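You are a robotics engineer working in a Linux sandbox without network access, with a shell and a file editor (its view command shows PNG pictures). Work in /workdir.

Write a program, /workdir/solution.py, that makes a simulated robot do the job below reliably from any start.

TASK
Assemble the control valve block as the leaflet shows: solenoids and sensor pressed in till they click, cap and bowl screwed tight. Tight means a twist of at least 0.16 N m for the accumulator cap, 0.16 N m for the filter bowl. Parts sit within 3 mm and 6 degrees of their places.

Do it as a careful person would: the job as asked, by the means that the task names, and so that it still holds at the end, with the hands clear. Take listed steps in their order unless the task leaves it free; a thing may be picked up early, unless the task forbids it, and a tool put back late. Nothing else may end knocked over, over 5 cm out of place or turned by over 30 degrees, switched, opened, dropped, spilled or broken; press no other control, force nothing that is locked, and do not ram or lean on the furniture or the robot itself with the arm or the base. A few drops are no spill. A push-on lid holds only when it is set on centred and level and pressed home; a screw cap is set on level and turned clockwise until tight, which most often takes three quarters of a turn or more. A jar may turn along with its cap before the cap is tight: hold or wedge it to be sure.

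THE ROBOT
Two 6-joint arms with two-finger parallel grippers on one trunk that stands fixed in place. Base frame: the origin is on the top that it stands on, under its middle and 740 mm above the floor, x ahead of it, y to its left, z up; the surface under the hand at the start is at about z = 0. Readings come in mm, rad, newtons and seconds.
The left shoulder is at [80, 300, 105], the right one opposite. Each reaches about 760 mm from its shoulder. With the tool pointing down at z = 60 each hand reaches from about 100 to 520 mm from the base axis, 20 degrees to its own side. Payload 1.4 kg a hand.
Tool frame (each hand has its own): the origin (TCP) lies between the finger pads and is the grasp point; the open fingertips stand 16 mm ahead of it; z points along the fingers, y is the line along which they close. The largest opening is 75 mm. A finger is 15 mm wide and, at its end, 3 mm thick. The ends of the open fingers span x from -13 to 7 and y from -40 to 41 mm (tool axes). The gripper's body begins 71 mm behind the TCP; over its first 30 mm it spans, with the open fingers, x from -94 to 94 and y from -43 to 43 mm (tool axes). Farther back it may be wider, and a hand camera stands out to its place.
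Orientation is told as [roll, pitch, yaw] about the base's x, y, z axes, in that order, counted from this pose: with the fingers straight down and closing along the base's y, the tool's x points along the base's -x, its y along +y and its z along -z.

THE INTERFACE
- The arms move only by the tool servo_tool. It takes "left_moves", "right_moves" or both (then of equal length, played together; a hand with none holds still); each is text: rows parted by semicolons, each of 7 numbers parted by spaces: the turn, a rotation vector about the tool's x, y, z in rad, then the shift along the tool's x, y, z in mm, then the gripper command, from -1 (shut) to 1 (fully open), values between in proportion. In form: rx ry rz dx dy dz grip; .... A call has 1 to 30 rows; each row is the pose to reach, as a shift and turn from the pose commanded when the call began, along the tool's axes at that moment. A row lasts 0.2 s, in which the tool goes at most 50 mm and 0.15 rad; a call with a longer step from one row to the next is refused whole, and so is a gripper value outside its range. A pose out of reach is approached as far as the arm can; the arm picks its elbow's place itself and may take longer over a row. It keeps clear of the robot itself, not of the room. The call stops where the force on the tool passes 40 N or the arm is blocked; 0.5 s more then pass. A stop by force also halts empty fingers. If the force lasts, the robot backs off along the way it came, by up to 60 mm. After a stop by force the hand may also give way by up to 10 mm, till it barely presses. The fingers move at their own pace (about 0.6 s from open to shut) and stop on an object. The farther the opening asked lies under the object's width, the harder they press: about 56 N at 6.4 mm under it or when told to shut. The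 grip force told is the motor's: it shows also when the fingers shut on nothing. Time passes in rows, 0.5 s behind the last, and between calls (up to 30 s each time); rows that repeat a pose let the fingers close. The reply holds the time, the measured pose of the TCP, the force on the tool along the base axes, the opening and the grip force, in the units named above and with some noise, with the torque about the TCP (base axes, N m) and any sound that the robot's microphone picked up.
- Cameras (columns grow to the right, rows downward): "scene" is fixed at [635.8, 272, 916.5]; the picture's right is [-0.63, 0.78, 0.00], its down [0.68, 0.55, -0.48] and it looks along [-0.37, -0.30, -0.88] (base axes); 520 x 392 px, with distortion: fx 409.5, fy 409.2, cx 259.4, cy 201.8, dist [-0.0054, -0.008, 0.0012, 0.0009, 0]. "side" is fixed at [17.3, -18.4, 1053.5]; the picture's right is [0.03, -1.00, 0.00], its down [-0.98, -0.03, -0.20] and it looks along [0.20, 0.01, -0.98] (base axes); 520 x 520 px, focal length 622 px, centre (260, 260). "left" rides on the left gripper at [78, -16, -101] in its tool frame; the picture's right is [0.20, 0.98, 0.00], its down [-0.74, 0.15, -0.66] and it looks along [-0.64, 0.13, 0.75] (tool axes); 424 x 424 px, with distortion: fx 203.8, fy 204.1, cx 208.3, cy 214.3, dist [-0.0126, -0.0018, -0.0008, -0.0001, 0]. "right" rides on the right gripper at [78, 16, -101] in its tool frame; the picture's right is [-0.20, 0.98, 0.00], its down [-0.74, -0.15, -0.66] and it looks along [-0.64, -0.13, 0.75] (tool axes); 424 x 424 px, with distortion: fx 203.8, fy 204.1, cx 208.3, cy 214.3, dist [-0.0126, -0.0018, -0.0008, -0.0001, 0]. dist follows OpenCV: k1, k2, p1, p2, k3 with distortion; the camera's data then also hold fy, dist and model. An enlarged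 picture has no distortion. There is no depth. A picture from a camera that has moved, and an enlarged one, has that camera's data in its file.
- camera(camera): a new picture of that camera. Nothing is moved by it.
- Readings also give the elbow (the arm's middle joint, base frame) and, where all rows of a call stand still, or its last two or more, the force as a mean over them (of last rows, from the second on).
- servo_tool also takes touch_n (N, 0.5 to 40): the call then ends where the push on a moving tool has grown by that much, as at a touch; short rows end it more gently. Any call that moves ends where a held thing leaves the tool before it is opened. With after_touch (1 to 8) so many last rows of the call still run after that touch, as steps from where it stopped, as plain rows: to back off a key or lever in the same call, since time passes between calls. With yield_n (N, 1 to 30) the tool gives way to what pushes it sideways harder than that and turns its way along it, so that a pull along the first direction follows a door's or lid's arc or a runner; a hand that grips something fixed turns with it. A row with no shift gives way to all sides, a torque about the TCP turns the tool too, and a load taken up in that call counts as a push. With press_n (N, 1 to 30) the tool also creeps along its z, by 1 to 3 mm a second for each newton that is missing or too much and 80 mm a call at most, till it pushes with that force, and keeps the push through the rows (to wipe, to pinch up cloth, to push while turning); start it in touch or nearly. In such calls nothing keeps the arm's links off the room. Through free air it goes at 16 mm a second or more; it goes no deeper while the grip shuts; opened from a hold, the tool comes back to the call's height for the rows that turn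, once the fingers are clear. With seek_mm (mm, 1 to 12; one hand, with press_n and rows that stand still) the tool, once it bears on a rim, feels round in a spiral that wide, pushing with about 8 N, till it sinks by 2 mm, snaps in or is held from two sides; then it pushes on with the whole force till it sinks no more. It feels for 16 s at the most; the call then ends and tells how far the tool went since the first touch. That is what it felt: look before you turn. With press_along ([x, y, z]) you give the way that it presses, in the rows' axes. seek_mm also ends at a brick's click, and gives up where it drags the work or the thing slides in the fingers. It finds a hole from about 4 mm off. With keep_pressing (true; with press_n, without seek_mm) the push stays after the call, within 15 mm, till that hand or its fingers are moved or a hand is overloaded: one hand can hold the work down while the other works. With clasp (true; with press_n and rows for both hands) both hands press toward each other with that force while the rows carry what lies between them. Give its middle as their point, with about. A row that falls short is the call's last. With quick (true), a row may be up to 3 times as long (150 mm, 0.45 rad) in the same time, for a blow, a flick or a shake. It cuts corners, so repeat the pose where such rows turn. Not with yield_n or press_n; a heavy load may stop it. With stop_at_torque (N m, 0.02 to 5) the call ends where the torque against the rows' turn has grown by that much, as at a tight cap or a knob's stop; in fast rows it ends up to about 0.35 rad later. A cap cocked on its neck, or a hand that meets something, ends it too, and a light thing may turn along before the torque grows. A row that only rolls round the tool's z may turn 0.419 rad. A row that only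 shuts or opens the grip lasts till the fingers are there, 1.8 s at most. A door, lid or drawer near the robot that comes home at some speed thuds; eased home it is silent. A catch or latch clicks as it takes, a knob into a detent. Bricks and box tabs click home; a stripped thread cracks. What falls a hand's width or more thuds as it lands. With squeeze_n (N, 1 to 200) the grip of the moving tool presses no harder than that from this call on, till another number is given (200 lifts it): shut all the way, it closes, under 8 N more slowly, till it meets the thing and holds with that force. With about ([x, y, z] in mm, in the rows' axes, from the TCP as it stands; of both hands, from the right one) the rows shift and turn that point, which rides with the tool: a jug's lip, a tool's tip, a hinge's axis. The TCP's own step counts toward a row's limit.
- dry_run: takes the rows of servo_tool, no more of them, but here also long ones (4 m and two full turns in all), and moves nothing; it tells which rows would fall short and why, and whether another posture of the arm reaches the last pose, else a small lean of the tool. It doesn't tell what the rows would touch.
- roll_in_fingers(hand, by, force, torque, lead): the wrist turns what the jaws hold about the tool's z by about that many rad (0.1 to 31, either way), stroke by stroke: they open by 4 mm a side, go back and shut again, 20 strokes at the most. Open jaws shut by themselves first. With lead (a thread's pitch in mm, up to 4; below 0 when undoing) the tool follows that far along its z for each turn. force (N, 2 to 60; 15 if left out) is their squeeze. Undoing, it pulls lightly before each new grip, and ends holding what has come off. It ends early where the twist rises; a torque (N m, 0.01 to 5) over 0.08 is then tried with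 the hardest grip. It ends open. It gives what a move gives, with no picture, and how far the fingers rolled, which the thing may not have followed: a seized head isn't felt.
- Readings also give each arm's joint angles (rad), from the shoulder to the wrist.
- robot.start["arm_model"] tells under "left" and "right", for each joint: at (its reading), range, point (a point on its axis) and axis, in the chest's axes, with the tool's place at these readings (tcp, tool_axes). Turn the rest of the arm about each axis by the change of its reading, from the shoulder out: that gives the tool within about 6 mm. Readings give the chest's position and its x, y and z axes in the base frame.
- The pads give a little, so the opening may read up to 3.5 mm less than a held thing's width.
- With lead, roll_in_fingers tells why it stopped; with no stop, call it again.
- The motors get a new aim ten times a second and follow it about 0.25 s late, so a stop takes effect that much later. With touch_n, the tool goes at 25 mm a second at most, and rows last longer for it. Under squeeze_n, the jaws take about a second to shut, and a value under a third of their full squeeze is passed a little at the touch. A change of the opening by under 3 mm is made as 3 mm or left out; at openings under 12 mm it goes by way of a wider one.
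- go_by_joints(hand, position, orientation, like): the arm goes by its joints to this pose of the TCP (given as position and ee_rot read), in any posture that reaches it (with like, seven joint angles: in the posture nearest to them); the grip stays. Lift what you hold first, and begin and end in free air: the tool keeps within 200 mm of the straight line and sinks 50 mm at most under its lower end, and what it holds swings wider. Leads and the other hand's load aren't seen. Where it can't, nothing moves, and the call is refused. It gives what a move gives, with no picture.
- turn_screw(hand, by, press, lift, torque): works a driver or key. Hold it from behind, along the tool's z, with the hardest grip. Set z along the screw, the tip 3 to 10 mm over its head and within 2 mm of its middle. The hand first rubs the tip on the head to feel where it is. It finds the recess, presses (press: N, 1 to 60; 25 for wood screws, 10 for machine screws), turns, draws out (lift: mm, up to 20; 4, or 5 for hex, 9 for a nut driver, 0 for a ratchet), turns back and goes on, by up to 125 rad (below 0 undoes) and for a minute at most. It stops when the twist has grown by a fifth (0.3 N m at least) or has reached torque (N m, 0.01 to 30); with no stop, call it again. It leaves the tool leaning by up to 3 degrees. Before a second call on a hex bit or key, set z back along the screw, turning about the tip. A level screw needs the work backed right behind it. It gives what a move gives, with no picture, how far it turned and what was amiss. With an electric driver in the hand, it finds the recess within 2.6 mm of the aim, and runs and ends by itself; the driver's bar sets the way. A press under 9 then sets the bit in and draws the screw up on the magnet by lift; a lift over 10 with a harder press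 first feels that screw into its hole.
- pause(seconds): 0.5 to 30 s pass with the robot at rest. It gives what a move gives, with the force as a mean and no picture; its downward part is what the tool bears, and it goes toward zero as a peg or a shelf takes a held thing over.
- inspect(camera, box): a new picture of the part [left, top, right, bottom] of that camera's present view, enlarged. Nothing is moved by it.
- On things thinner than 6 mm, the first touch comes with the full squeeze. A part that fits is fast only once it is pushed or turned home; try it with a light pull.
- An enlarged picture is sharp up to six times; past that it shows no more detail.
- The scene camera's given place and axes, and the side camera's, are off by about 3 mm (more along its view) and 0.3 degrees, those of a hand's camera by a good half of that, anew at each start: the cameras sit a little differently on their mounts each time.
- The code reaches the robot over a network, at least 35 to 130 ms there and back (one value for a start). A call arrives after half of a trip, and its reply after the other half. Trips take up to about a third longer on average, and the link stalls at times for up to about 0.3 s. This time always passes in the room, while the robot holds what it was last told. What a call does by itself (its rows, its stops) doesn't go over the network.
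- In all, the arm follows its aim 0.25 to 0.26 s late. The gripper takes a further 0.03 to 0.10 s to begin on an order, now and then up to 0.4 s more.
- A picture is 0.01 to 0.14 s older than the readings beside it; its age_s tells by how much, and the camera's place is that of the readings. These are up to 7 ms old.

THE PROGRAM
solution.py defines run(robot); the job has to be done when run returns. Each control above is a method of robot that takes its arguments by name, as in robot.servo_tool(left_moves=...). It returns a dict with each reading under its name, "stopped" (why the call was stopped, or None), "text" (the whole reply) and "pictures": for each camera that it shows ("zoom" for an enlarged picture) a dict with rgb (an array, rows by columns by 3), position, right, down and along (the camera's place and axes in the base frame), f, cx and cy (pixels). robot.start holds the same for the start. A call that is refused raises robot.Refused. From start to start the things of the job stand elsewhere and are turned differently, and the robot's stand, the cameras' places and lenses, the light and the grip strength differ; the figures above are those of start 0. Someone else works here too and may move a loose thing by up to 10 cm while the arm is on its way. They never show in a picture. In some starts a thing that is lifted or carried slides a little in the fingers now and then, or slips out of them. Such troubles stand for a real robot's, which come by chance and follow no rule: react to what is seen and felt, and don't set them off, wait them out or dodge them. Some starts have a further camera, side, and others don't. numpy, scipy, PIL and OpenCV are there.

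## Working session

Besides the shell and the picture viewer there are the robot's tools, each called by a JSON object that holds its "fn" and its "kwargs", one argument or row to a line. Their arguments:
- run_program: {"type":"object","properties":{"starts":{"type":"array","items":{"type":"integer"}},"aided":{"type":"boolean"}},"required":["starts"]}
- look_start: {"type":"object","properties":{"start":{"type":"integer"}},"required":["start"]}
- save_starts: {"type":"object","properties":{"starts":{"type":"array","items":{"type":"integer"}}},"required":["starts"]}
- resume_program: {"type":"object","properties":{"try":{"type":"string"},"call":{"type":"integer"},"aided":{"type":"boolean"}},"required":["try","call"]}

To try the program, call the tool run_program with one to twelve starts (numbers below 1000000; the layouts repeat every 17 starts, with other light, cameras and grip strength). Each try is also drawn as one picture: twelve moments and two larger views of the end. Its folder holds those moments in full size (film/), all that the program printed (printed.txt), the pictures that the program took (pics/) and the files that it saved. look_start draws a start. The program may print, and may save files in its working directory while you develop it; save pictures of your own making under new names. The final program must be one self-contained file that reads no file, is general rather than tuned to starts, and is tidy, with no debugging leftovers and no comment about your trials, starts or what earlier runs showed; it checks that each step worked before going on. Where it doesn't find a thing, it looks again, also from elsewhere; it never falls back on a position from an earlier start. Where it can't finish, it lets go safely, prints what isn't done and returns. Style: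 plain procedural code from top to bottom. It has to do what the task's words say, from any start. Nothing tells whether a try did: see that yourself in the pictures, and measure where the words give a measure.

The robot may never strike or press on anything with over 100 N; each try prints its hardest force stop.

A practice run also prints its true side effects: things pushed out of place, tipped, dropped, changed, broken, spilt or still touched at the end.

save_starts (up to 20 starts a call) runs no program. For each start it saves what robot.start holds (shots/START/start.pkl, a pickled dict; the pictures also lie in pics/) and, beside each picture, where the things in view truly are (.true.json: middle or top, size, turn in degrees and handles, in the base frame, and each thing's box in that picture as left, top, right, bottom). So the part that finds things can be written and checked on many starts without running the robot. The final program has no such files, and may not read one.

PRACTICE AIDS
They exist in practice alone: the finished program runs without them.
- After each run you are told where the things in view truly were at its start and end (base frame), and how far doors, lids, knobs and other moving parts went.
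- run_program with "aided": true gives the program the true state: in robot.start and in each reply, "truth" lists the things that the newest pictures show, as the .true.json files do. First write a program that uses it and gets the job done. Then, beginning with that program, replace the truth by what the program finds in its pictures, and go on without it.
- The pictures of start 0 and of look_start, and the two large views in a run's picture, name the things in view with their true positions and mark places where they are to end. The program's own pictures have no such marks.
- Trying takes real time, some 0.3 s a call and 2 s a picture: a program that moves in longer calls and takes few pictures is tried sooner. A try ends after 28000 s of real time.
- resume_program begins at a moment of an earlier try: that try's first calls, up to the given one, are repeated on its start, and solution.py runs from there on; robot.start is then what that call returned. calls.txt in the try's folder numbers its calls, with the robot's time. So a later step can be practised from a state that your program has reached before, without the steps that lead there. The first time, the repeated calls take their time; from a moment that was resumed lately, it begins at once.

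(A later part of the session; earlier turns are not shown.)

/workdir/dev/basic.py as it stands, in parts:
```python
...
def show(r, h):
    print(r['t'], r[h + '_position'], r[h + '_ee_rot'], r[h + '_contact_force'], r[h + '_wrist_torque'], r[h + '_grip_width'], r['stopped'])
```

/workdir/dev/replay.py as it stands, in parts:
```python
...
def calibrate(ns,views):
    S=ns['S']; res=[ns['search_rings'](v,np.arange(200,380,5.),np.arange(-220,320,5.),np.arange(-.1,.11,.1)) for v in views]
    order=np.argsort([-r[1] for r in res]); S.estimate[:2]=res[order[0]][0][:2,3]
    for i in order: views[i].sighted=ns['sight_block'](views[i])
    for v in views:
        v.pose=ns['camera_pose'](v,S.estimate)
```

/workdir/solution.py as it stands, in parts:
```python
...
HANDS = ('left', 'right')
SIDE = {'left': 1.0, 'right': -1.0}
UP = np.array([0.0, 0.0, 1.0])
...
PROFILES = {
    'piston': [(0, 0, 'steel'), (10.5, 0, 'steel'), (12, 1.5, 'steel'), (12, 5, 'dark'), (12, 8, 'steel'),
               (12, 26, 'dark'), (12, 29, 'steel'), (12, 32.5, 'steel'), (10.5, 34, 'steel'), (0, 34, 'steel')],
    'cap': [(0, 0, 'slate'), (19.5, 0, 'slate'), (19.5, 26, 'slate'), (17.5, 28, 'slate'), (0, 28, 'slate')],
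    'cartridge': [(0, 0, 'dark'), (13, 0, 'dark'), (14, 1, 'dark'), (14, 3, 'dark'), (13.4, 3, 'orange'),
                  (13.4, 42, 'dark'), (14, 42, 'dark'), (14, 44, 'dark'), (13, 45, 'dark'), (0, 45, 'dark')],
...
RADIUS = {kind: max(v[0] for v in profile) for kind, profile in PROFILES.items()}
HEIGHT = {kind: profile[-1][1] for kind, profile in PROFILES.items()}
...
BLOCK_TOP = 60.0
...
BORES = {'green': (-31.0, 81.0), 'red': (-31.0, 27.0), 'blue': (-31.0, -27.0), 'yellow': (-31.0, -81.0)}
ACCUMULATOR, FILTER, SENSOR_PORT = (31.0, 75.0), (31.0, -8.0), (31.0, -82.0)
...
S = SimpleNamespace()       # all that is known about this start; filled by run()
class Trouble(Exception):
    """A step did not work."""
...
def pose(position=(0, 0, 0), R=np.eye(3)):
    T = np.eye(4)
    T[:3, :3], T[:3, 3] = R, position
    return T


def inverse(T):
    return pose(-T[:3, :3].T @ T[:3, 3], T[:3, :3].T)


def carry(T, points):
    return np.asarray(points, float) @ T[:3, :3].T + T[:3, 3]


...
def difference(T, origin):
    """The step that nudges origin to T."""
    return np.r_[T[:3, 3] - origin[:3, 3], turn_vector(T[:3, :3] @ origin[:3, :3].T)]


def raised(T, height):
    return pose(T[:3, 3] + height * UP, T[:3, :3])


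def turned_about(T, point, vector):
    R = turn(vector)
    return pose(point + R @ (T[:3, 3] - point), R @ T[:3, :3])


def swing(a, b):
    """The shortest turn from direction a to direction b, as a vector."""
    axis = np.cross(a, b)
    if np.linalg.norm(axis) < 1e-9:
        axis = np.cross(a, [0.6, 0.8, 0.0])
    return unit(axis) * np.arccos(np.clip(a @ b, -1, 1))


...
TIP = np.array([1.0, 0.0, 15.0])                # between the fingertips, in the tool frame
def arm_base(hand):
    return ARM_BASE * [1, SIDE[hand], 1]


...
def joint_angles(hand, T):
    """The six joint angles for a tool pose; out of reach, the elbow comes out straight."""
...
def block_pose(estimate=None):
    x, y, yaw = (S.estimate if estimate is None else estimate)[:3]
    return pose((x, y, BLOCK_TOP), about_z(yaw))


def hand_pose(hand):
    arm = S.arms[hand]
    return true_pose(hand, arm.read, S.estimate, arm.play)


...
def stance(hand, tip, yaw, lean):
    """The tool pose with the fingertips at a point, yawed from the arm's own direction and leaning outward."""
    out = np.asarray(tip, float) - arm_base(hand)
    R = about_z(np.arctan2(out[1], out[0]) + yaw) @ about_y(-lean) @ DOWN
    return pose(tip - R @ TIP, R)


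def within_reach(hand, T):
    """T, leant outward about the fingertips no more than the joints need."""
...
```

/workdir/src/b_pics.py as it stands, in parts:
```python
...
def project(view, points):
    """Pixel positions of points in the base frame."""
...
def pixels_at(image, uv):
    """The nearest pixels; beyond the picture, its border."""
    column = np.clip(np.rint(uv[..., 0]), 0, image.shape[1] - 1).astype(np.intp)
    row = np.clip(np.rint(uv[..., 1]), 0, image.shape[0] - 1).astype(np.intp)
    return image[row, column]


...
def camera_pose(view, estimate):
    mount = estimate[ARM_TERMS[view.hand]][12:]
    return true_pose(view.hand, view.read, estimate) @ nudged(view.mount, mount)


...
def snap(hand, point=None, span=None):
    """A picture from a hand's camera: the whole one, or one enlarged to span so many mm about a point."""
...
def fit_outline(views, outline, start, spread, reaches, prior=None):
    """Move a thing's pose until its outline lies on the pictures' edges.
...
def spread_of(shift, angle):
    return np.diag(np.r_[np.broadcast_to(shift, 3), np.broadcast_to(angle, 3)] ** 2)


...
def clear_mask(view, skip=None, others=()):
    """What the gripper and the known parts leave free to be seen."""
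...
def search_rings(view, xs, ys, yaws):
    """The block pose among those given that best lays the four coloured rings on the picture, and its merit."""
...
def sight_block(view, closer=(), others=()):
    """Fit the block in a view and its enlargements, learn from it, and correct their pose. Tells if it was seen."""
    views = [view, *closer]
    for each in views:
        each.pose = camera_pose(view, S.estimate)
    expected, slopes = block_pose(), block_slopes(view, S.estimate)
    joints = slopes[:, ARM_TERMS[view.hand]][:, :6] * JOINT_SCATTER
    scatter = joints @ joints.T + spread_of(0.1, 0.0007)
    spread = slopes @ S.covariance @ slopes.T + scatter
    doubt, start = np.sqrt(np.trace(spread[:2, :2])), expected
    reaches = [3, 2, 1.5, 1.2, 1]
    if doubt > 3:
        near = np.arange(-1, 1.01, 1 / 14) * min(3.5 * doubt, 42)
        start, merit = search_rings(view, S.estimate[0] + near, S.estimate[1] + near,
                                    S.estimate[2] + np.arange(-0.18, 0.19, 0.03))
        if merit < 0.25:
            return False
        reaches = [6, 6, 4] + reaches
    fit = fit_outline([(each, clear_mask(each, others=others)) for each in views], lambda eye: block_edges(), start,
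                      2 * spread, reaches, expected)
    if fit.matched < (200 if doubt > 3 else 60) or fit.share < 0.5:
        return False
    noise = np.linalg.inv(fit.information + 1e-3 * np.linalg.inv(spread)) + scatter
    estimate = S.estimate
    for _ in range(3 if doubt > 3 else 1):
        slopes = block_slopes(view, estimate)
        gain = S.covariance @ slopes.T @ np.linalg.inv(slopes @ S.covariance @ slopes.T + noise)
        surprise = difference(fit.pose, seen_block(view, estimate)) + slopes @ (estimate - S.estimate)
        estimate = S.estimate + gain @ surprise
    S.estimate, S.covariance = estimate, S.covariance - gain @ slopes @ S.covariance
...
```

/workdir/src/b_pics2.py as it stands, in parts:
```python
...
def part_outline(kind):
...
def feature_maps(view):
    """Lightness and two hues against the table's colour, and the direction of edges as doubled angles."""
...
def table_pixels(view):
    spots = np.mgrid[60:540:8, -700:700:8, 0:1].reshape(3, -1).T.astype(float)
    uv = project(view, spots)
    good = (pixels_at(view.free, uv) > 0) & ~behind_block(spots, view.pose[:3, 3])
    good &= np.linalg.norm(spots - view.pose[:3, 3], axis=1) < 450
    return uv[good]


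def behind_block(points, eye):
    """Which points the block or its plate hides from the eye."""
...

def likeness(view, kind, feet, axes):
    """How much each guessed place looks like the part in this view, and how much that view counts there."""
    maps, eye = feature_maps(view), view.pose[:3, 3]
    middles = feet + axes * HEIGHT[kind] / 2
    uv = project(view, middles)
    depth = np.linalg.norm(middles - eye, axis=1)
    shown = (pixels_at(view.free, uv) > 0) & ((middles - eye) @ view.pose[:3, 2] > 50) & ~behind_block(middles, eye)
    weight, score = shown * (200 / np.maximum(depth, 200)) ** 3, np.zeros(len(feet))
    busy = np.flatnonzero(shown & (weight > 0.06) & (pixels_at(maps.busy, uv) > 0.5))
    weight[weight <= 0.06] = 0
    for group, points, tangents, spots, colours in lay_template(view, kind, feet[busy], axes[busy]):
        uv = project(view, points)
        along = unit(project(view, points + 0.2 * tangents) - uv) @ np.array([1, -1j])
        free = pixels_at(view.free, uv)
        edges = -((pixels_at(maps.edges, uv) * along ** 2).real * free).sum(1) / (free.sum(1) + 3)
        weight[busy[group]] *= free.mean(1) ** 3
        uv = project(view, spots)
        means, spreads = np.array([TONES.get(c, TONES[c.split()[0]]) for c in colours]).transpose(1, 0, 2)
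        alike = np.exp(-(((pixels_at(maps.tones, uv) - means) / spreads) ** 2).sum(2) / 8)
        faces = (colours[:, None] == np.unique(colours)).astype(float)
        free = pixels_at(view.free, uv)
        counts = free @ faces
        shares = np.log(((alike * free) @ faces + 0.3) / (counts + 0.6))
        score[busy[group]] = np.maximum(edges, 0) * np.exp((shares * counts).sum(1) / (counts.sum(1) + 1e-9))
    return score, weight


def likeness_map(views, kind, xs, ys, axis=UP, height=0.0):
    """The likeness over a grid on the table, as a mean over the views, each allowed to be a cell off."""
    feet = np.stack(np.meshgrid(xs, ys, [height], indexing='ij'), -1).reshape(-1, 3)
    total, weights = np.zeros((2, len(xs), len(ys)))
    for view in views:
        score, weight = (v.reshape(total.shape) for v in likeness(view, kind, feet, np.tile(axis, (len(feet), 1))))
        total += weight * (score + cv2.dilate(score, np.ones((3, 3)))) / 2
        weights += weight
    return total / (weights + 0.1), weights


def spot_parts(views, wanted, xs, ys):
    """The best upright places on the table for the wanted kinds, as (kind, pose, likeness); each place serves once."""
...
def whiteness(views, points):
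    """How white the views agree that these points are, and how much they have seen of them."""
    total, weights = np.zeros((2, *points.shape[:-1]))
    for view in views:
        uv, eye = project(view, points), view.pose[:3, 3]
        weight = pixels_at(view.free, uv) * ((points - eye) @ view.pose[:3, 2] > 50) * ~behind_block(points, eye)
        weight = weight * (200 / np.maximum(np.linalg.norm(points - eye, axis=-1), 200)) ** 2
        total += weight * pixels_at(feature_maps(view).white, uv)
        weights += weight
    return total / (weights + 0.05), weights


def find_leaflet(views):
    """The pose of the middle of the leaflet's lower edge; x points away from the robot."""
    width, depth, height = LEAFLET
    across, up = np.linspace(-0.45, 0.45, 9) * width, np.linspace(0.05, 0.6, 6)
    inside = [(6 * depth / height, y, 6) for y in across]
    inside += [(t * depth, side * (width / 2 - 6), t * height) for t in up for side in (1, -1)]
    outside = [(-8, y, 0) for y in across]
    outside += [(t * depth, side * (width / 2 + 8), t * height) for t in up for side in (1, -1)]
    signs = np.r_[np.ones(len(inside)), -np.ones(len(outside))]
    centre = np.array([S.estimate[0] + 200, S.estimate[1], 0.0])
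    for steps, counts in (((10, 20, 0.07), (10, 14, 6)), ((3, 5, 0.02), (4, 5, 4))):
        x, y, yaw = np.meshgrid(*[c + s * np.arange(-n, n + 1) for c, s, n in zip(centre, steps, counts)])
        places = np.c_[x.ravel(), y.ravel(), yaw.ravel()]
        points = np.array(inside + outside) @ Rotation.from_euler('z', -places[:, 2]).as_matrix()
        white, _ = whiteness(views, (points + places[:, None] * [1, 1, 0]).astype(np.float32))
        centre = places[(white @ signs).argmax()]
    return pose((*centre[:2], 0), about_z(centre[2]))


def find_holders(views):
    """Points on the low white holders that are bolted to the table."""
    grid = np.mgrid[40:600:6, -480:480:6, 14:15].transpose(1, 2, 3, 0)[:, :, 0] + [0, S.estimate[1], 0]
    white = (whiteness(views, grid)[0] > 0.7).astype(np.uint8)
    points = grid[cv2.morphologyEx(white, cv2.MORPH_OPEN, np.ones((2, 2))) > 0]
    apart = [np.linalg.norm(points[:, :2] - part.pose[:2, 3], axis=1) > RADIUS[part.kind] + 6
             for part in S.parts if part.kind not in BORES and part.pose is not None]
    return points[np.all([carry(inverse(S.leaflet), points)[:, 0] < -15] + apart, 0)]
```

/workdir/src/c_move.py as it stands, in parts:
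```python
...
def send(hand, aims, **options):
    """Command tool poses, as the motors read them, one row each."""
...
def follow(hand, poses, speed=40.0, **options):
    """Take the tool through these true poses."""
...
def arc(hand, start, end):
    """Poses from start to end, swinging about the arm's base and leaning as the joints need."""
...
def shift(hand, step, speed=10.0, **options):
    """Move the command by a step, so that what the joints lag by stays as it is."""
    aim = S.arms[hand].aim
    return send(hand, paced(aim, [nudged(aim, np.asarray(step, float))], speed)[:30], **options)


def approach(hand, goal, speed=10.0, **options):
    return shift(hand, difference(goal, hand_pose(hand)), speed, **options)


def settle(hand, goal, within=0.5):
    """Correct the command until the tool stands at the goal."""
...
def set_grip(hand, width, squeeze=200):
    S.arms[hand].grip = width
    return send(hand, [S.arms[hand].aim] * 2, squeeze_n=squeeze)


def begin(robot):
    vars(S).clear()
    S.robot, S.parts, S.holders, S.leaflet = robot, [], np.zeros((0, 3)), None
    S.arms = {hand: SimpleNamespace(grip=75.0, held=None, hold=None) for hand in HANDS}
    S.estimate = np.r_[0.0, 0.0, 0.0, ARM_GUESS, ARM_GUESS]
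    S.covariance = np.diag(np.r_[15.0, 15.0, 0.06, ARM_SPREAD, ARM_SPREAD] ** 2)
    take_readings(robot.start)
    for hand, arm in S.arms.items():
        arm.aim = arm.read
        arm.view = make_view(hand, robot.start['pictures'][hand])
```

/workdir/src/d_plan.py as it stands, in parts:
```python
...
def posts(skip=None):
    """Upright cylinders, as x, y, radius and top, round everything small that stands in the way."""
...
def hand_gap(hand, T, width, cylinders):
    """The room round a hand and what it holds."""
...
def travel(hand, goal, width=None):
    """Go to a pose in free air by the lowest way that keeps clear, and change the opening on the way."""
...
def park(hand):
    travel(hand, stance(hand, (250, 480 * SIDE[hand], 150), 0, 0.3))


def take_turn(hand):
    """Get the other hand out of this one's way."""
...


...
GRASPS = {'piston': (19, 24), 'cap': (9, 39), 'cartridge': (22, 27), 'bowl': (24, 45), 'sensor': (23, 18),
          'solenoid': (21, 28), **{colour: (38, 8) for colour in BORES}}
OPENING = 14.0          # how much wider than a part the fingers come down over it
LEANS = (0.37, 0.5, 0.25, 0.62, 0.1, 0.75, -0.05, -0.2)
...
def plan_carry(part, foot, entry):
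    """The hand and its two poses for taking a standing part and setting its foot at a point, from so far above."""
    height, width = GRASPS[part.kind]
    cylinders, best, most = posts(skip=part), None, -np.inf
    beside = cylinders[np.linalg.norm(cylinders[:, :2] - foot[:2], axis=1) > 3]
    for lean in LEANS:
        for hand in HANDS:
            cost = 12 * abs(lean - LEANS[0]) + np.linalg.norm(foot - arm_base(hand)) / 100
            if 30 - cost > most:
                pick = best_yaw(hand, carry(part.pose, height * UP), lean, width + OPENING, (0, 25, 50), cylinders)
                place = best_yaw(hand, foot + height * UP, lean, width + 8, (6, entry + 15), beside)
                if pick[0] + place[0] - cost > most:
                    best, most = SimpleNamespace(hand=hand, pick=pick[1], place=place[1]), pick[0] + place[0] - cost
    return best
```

```bash
cd /workdir/src; python3 - <<'EOF'
s=open('b_pics.py').read()
s=s.replace('''    """Fit the block in a view and its enlargements, learn from it, and correct their pose. Tells if it was seen."""''','''    """Fit the block in a view and its enlargements and learn from it. Gives its pose as that view has it, or None."""''')
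s=s.replace('''        if merit < 0.25:
            return False''','''        if merit < 0.25:
            return None''').replace('''fit.share < 0.5:
        return False''','''fit.share < 0.5:
        return None''')
s=s.replace('''    for each in views:
        each.pose = block_pose() @ inverse(fit.pose) @ each.pose
    return True''','''    seen = inverse(view.pose) @ fit.pose
    for each in views:
        each.pose = camera_pose(view, S.estimate)
    return view.pose @ seen''')
open('b_pics.py','w').write(s)
s=open('b_pics2.py').read()
a=s.index('def likeness(view'); b=s.index('    for group, points, tangents, spots, colours in lay_template')
s=s[:a]+'''def worth(view, points):
    """How much a view counts at these points: most from near by, and nothing where they are hidden."""
    eye = view.pose[:3, 3]
    shown = (pixels_at(view.free, project(view, points)) > 0) & ((points - eye) @ view.pose[:3, 2] > 50)
    return (shown & ~behind_block(points, eye)) * (200 / np.maximum(np.linalg.norm(points - eye, axis=-1), 200)) ** 3


def likeness(view, kind, feet, axes):
    """How much each guessed place looks like the part in this view, and how much the view counts there."""
    maps, middles = feature_maps(view), feet + axes * HEIGHT[kind] / 2
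    weight, score = worth(view, middles), np.zeros(len(feet))
    weight[weight < 0.06] = 0
    busy = np.flatnonzero((weight > 0) & (pixels_at(maps.busy, project(view, middles)) > 0.5))
'''+s[b:]
a=s.index("        uv, eye = project(view, points), view.pose[:3, 3]\n"); b=s.index("        weights += weight\n    return total / (weights + 0.05)")
s=s[:a]+'''        weight = worth(view, points)
        total += weight * pixels_at(feature_maps(view).white, project(view, points))
'''+s[b:]
s=s.replace("total / (weights + 0.05), weights","total / (weights + 0.02)").replace('"""How white the views agree that these points are, and how much they have seen of them."""','"""How white the views agree that these points are."""')
s=s.replace("white, _ = whiteness(","white = whiteness(").replace("whiteness(views, grid)[0]","whiteness(views, grid)")
open('b_pics2.py','w').write(s)
s=open('d_plan.py').read()
s=s.replace("width + 8, (6, entry + 15), beside)","width + 8, rises, beside)").replace("    for lean in LEANS:\n","    rises = (max(0, BLOCK_TOP + 18 - foot[2] - height), entry + 15)\n    for lean in LEANS:\n")
open('d_plan.py','w').write(s)
s=open('c_move.py').read()
s=s.replace("S.robot, S.parts, S.holders, S.leaflet = robot, [], np.zeros((0, 3)), None","S.robot, S.parts, S.holders, S.leaflet, S.working = robot, [], np.zeros((0, 3)), None, None")
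s=s.replace("S.estimate = np.r_[0.0, 0.0, 0.0,","S.estimate = np.r_[300.0, 0.0, 0.0,")
open('c_move.py','w').write(s)
EOF
sed -i "s/views\[i\].sighted=ns\['sight_block'\](views\[i\])/views[i].sighted=ns['sight_block'](views[i]) is not None/" ../dev/replay.py
cat > e_find.py <<'EOF'


# ---------------------------------------------------------------- looking round

LOOK_HEIGHT = 135.0


def look_pose(hand, heading, radius, yaw=0.0, lean=-0.1):
    tip = arm_base(hand) * [1, 1, 0] + [radius * np.cos(heading), radius * np.sin(heading), LOOK_HEIGHT]
    return within_reach(hand, stance(hand, tip, yaw, lean))


def look_from(hand, T):
    take_turn(hand)
    travel(hand, T, 0.0)
    return snap(hand)


def find_block():
    """Sweep the table until the block's rings show. Gives the views taken."""
    views = []
    for radius in (290, 200, 370):
        for hand in HANDS:
            for heading in (-0.7, -1.15, -0.2, 0.4):
                views.append(look_from(hand, look_pose(hand, heading * SIDE[hand], radius)))
                T, merit = search_rings(views[-1], np.arange(170, 480, 5.0), np.arange(-450, 450, 5.0),
                                        np.arange(-0.3, 0.31, 0.06))
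                S.estimate[:3] = T[0, 3], T[1, 3], np.arctan2(T[1, 0], T[0, 0])
                if merit > 0.45 and sight_block(views[-1]) is not None:
                    return views
    raise Trouble('the block was not found')


def table_grid(step, centre=None, reach=None):
    """The x and y of a grid over the work area, or over the part of it round a point."""
    xs, ys = np.arange(40, S.estimate[0] + 280, step), S.estimate[1] + np.arange(-470, 470, step)
    if centre is None:
        return xs, ys
    return xs[np.abs(xs - centre[0]) < reach], ys[np.abs(ys - centre[1]) < reach]


def imagined_view(hand, T):
    view = SimpleNamespace(**vars(S.arms[hand].plain))
    view.pose = T @ view.mount
    return view


def covering_looks(xs, ys, planned=()):
    """Looks, as (hand, pose), that show every place of this grid from about two sides."""
    points = np.stack(np.meshgrid(xs, ys, [20.0]), -1).reshape(-1, 3)
    cylinders, choices = posts(), []
    for hand in HANDS:
        for heading in np.arange(-1.25, 1.3, 0.25):
            for radius, yaw in ((175, 0), (175, 1.3), (175, -1.3), (260, 0), (350, 0), (440, 0)):
                T = look_pose(hand, heading, radius, yaw)
                if T is not None and T[0, 3] < S.estimate[0] + 150 and hand_gap(hand, T, 0, cylinders) > 20:
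                    choices.append((hand, T))
    gains = np.minimum([worth(imagined_view(*look), points) for look in list(planned) + choices], 0.4)
    seen, looks = gains[:len(planned)].sum(0), list(planned)
    while True:
        added = (np.sqrt(np.minimum(seen + gains[len(planned):], 0.7)) - np.sqrt(np.minimum(seen, 0.7))).sum(1)
        if added.max() < 0.004 * len(points) + 1:
            break
        looks.append(choices[added.argmax()])
        seen = seen + gains[len(planned) + added.argmax()]
    return sorted(looks, key=lambda look: (look[0] != S.working, look[0], joint_angles(*look)[0]))


def take_looks(looks):
    views = []
    for hand, T in looks:
        views.append(look_from(hand, T))
        sight_block(views[-1])
    for view in views:
        view.pose = camera_pose(view, S.estimate)
    return [view for view in views if len(table_pixels(view)) > 60]


def survey():
    """Find the block, calibrate both arms on it, and find the parts and what else stands about."""
    for hand in HANDS:
        S.arms[hand].grip = 0.0
        follow(hand, arc(hand, hand_pose(hand), within_reach(hand, raised(hand_pose(hand), 40))))
        S.arms[hand].plain = snap(hand)
    park('right')
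    find_block()
    planned = []
    for hand in HANDS:
        out = (block_pose()[:3, 3] - arm_base(hand))[:2]
        planned += [(hand, look_pose(hand, np.arctan2(out[1], out[0]), min(np.linalg.norm(out), 450), yaw, lean))
                    for yaw, lean in ((0, 0.1), (-0.8, 0.37), (0.8, 0.2), (0, 0.65))]
    views = take_looks(covering_looks(*table_grid(25), planned))
    S.leaflet = find_leaflet(views)
    for kind, T, merit in spot_parts(views, list(PROFILES) + ['solenoid'] * 3, *table_grid(3)):
        S.parts.append(SimpleNamespace(kind=kind, pose=T if merit > 0.1 else None, fitted=False))
    S.holders = find_holders(views)
EOF
cat > ../dev/e6.py <<'EOF'

LOG = open('notes.txt', 'w')
np.set_printoptions(precision=2, suppress=True, linewidth=200)
def note(*a): print(S.robot.n, *a, file=LOG, flush=True)
SE={'piston':(ACCUMULATOR,-10,10,4),'cap':(ACCUMULATOR,6,24,0),'cartridge':(FILTER,0,10,0),'bowl':(FILTER,6,45,0),'sensor':(SENSOR_PORT,-12,0,0)}
for k in BORES: SE[k]=(BORES[k],-38,-6,6)
def examine(hand, part, reach, tilt):
    whole = snap(hand); sight_block(whole)
    p = part.pose[:3, 3]; d = np.arange(-reach, reach + .1, 1.5)
    m, w = likeness_map([whole], part.kind, p[0] + d, p[1] + d, height=p[2])
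    i, j = np.unravel_index(m.argmax(), m.shape); T = pose(p + [d[i], d[j], 0])
    close = snap(hand, carry(T, HEIGHT[part.kind] / 2 * UP), 1.4 * np.hypot(HEIGHT[part.kind], 2 * RADIUS[part.kind]))
    fit = fit_outline([(close, clear_mask(close, part))], part_outline(part.kind), T, spread_of([3, 3, 2], [tilt, tilt, 1e-4]), [3, 2, 1.6, 1.5, 1.2, 1.2])
    note('examine', part.kind, 'merit %.2f' % m.max(), 'moved', fit.pose[:3, 3] - p, 'at', fit.pose[:3, 3], 'tilt', fit.pose[:2, 2] * 57, 'share %.2f' % fit.share)
    part.pose = fit.pose
def regard(hand, seat):
    arm = S.arms[hand]; part = arm.held; T = hand_pose(hand) @ arm.hold
    whole = snap(hand)
    close = snap(hand, (carry(T, HEIGHT[part.kind] * .8 * UP) + carry(block_pose(), seat)) / 2, HEIGHT[part.kind] + 45)
    B = sight_block(whole, [close], [SimpleNamespace(kind=part.kind, pose=T)])
    H = hand_pose(hand); T = H @ arm.hold
    fit = fit_outline([(close, close.free)], part_outline(part.kind), T, spread_of(1.5, [.02, .02, 1e-4]), [3, 2, 1.6, 1.5, 1.2, 1.2])
    d = difference(fit.pose, T); arm.hold = inverse(H) @ fit.pose
    note('regard', 'change', d[:3] @ H[:3, :3], d[3:] @ H[:3, :3] * 57, 'share %.2f' % fit.share, 'y', carry(arm.hold, GRASPS[part.kind][0] * UP), 'axis', arm.hold[:3, 2], 'block', None if B is None else difference(B, block_pose()) * [1, 1, 1, 57, 57, 57])
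    if B is not None: note('   rel', carry(inverse(B), fit.pose[:3, 3]) - seat, (inverse(B) @ fit.pose)[:2, 2] * 57)
    return B if B is not None else block_pose()
def goal_for(hand, B, point):
    H = hand_pose(hand); T = H @ S.arms[hand].hold
    H = turned_about(H, T[:3, 3], swing(T[:3, 2], B[:3, 2]))
    return pose(H[:3, 3] + carry(B, point) - T[:3, 3], H[:3, :3])
def state(hand, B, seat, tag, r=None):
    arm = S.arms[hand]; T = inverse(B) @ hand_pose(hand) @ arm.hold
    note(tag, 'foot', T[:3, 3] - [*seat[:2], 0], 'lag', difference(arm.aim, arm.read)[:3], 'F', arm.force, 'w', arm.width, '' if r is None else (r['stopped'], [l for l in r['text'].split('\n') if 'click' in l or 'sound' in l or 'press' in l]))
def job(kind, where, final, mouth, early):
    part = [p for p in S.parts if p.kind == kind and not p.fitted][0]
    plan = plan_carry(part, carry(block_pose(), (*where, final)), mouth - final); hand = plan.hand; arm = S.arms[hand]
    height, width = GRASPS[kind]
    note('=====', kind, hand, joint_angles(hand, plan.pick), joint_angles(hand, plan.place))
    take_turn(hand)
    travel(hand, within_reach(hand, raised(plan.pick, HEIGHT[kind] - height + 25)), width + OPENING)
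    examine(hand, part, 12, .004)
    R = plan.pick[:3, :3]
    grasp = lambda: pose(carry(part.pose, height * UP) - R @ TIP, R)
    approach(hand, raised(grasp(), HEIGHT[kind] - height + 8)); settle(hand, raised(grasp(), HEIGHT[kind] - height + 8), 1)
    approach(hand, raised(grasp(), 3))
    examine(hand, part, 3, .004)
    approach(hand, grasp()); settle(hand, grasp(), .6)
    note('miss', difference(grasp(), hand_pose(hand)) * [1, 1, 1, 57, 57, 57], 'lag', difference(arm.aim, arm.read)[:3])
    r = set_grip(hand, 0)
    arm.held, arm.hold = part, inverse(hand_pose(hand)) @ part.pose; part.pose = None
    note('width', arm.width, r[hand + '_grasp_force'])
    shift(hand, [0, 0, 40, 0, 0, 0], 20)
    seat = np.array([*where, mouth])
    R = plan.place[:3, :3]; T = pose((0, 0, 0), R) @ arm.hold
    travel(hand, pose(carry(block_pose(), seat + [0, 0, 18]) - T[:3, 3], R))
    for above in (18, 8, 3, 3):
        if above < 18: approach(hand, goal_for(hand, B, seat + [0, 0, above]))
        B = regard(hand, seat)
    for z in np.arange(mouth - 1, final + early - 9, -3):
        g = goal_for(hand, B, [*where, z]); e = difference(g, hand_pose(hand))
        r = shift(hand, [0, 0, -3, 0, 0, 0]); state(hand, B, seat, 'down', r)
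        if (inverse(B) @ hand_pose(hand) @ arm.hold)[2, 3] < final + early - 1 and early: break
    if kind in ('sensor', 'solenoid'):
        for n in (10, 20, 30):
            r = send(hand, [arm.aim] * 10, press_n=n, press_along=list(-UP @ arm.aim[:3, :3])); state(hand, B, seat, 'press', r); note(r['text'][-500:])
            if 'click' in r['text']: break
    B = regard(hand, seat)
    part.pose, part.fitted = block_pose() @ pose((*where, final)), True
    set_grip(hand, width + 8); arm.held = None
    shift(hand, [0, 0, HEIGHT[kind] - height + 15, 0, 0, 0], 15)
    snap(hand); snap(hand, carry(part.pose, HEIGHT[kind] / 2 * UP), 100)
def run(robot):
    begin(robot)
    survey()
    note('block', S.estimate[:3], [(p.kind, p.pose[:2, 3]) for p in S.parts], len(S.holders))
    for kind in ('piston', 'cartridge', 'sensor', 'green', 'red'):
        job(kind, *SE[kind])
    job('solenoid', BORES['green'], -6, 18, 0)
    park(S.working)
EOF
cd ../dev; cat > mk.sh <<'EOF'
#!/bin/bash
cd /workdir; cat src/[a-y]_*.py "$@" dev/shim.py > solution.py; python3 -m py_compile solution.py
EOF
chmod +x mk.sh; ./mk.sh dev/e6.py; python3 t11.py | head -4
```

```text
_start0 1s sen:r 0.50 -1.3 0.0 | gre:r 0.25 -0.1 0.0 | sol:r 0.62 0.0 0.0 | sol:r 0.10 0.0 1.7
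_start1 1s cap:l -0.20 0.5 1.4 | bow:r 0.37 -0.8 0.0 | sen:r 0.37 -1.4 0.0 | sol:r 0.62 0.0 0.0 | sol:r 0.37 -0.9 -0.5
_start3 1s cap:l 0.25 -0.0 -0.0 | bow:l 0.50 -0.0 -0.0 | gre:l 0.37 0.7 -0.0 | sol:l -0.05 0.3 -1.3 | sol:r 0.62 0.0 0.1
_start8 1s sen:r 0.10 0.6 0.1 | sol:r 0.37 0.8 -0.2 | sol:r 0.62 0.6 0.0
```

{"fn": "run_program", "kwargs": {
  "starts": [0],
  "aided": true
}}

```text
start 0: the program ran to its end; ended at 268 s after 301 calls; force stops 1, the hardest at 40 N; side effects: none; picture: runs/012_start0/film.png
truly, at the start (base frame, mm): green valve spool middle [445.0, -72.0, 28.0], turned -124.0 degrees; red valve spool middle [260.0, 275.0, 32.0], turned -90.0 degrees; blue valve spool middle [406.0, 82.0, 28.0], turned 60.0 degrees; yellow valve spool middle [260.0, 235.0, 32.0], turned -90.0 degrees; accumulator piston middle [483.0, 157.0, 17.0], turned 163.0 degrees; filter cartridge middle [176.0, 47.0, 23.0], turned -176.0 degrees; shift solenoid middle [175.0, -48.0, 27.0], turned 51.0 degrees; shift solenoid middle [431.0, -131.0, 27.0], turned -118.0 degrees; shift solenoid middle [339.0, -286.0, 27.0], turned -105.0 degrees; shift solenoid middle [433.0, -258.0, 27.0], turned 65.0 degrees; accumulator cap middle [478.0, 267.0, 14.0], turned -172.0 degrees; filter bowl middle [369.0, 154.0, 26.0], turned -75.0 degrees; pressure sensor middle [108.0, -24.0, 22.0], turned -28.0 degrees; leaflet middle [595.0, -125.0, 133.0], turned -87.0 degrees; small seal box middle [635.0, -470.0, 24.0], turned -92.0 degrees; small seal bin middle [653.0, -470.0, 38.0], turned -91.0 degrees
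truly, at the end (base frame, mm): green valve spool middle [278.0, 31.0, 44.0], turned -99.0 degrees; red valve spool middle [278.0, -23.0, 44.0], turned -140.0 degrees; blue valve spool middle [406.0, 82.0, 28.0], turned 60.0 degrees; yellow valve spool middle [260.0, 235.0, 32.0], turned -90.0 degrees; accumulator piston middle [336.0, 31.0, 77.0], turned 151.0 degrees; filter cartridge middle [340.0, -58.0, 79.0], turned 154.0 degrees; shift solenoid middle [278.0, 31.0, 77.0], turned 72.0 degrees; shift solenoid middle [431.0, -131.0, 27.0], turned -118.0 degrees; shift solenoid middle [339.0, -286.0, 27.0], turned -105.0 degrees; shift solenoid middle [433.0, -258.0, 27.0], turned 65.0 degrees; accumulator cap middle [478.0, 267.0, 14.0], turned -172.0 degrees; filter bowl middle [369.0, 154.0, 26.0], turned -75.0 degrees; pressure sensor middle [340.0, -132.0, 66.0], turned -151.0 degrees; small seal box middle [635.0, -470.0, 24.0], turned -92.0 degrees; small plug box middle [635.0, -600.0, 24.0], turned -90.0 degrees; small seal bin middle [653.0, -470.0, 38.0], turned -91.0 degrees
```

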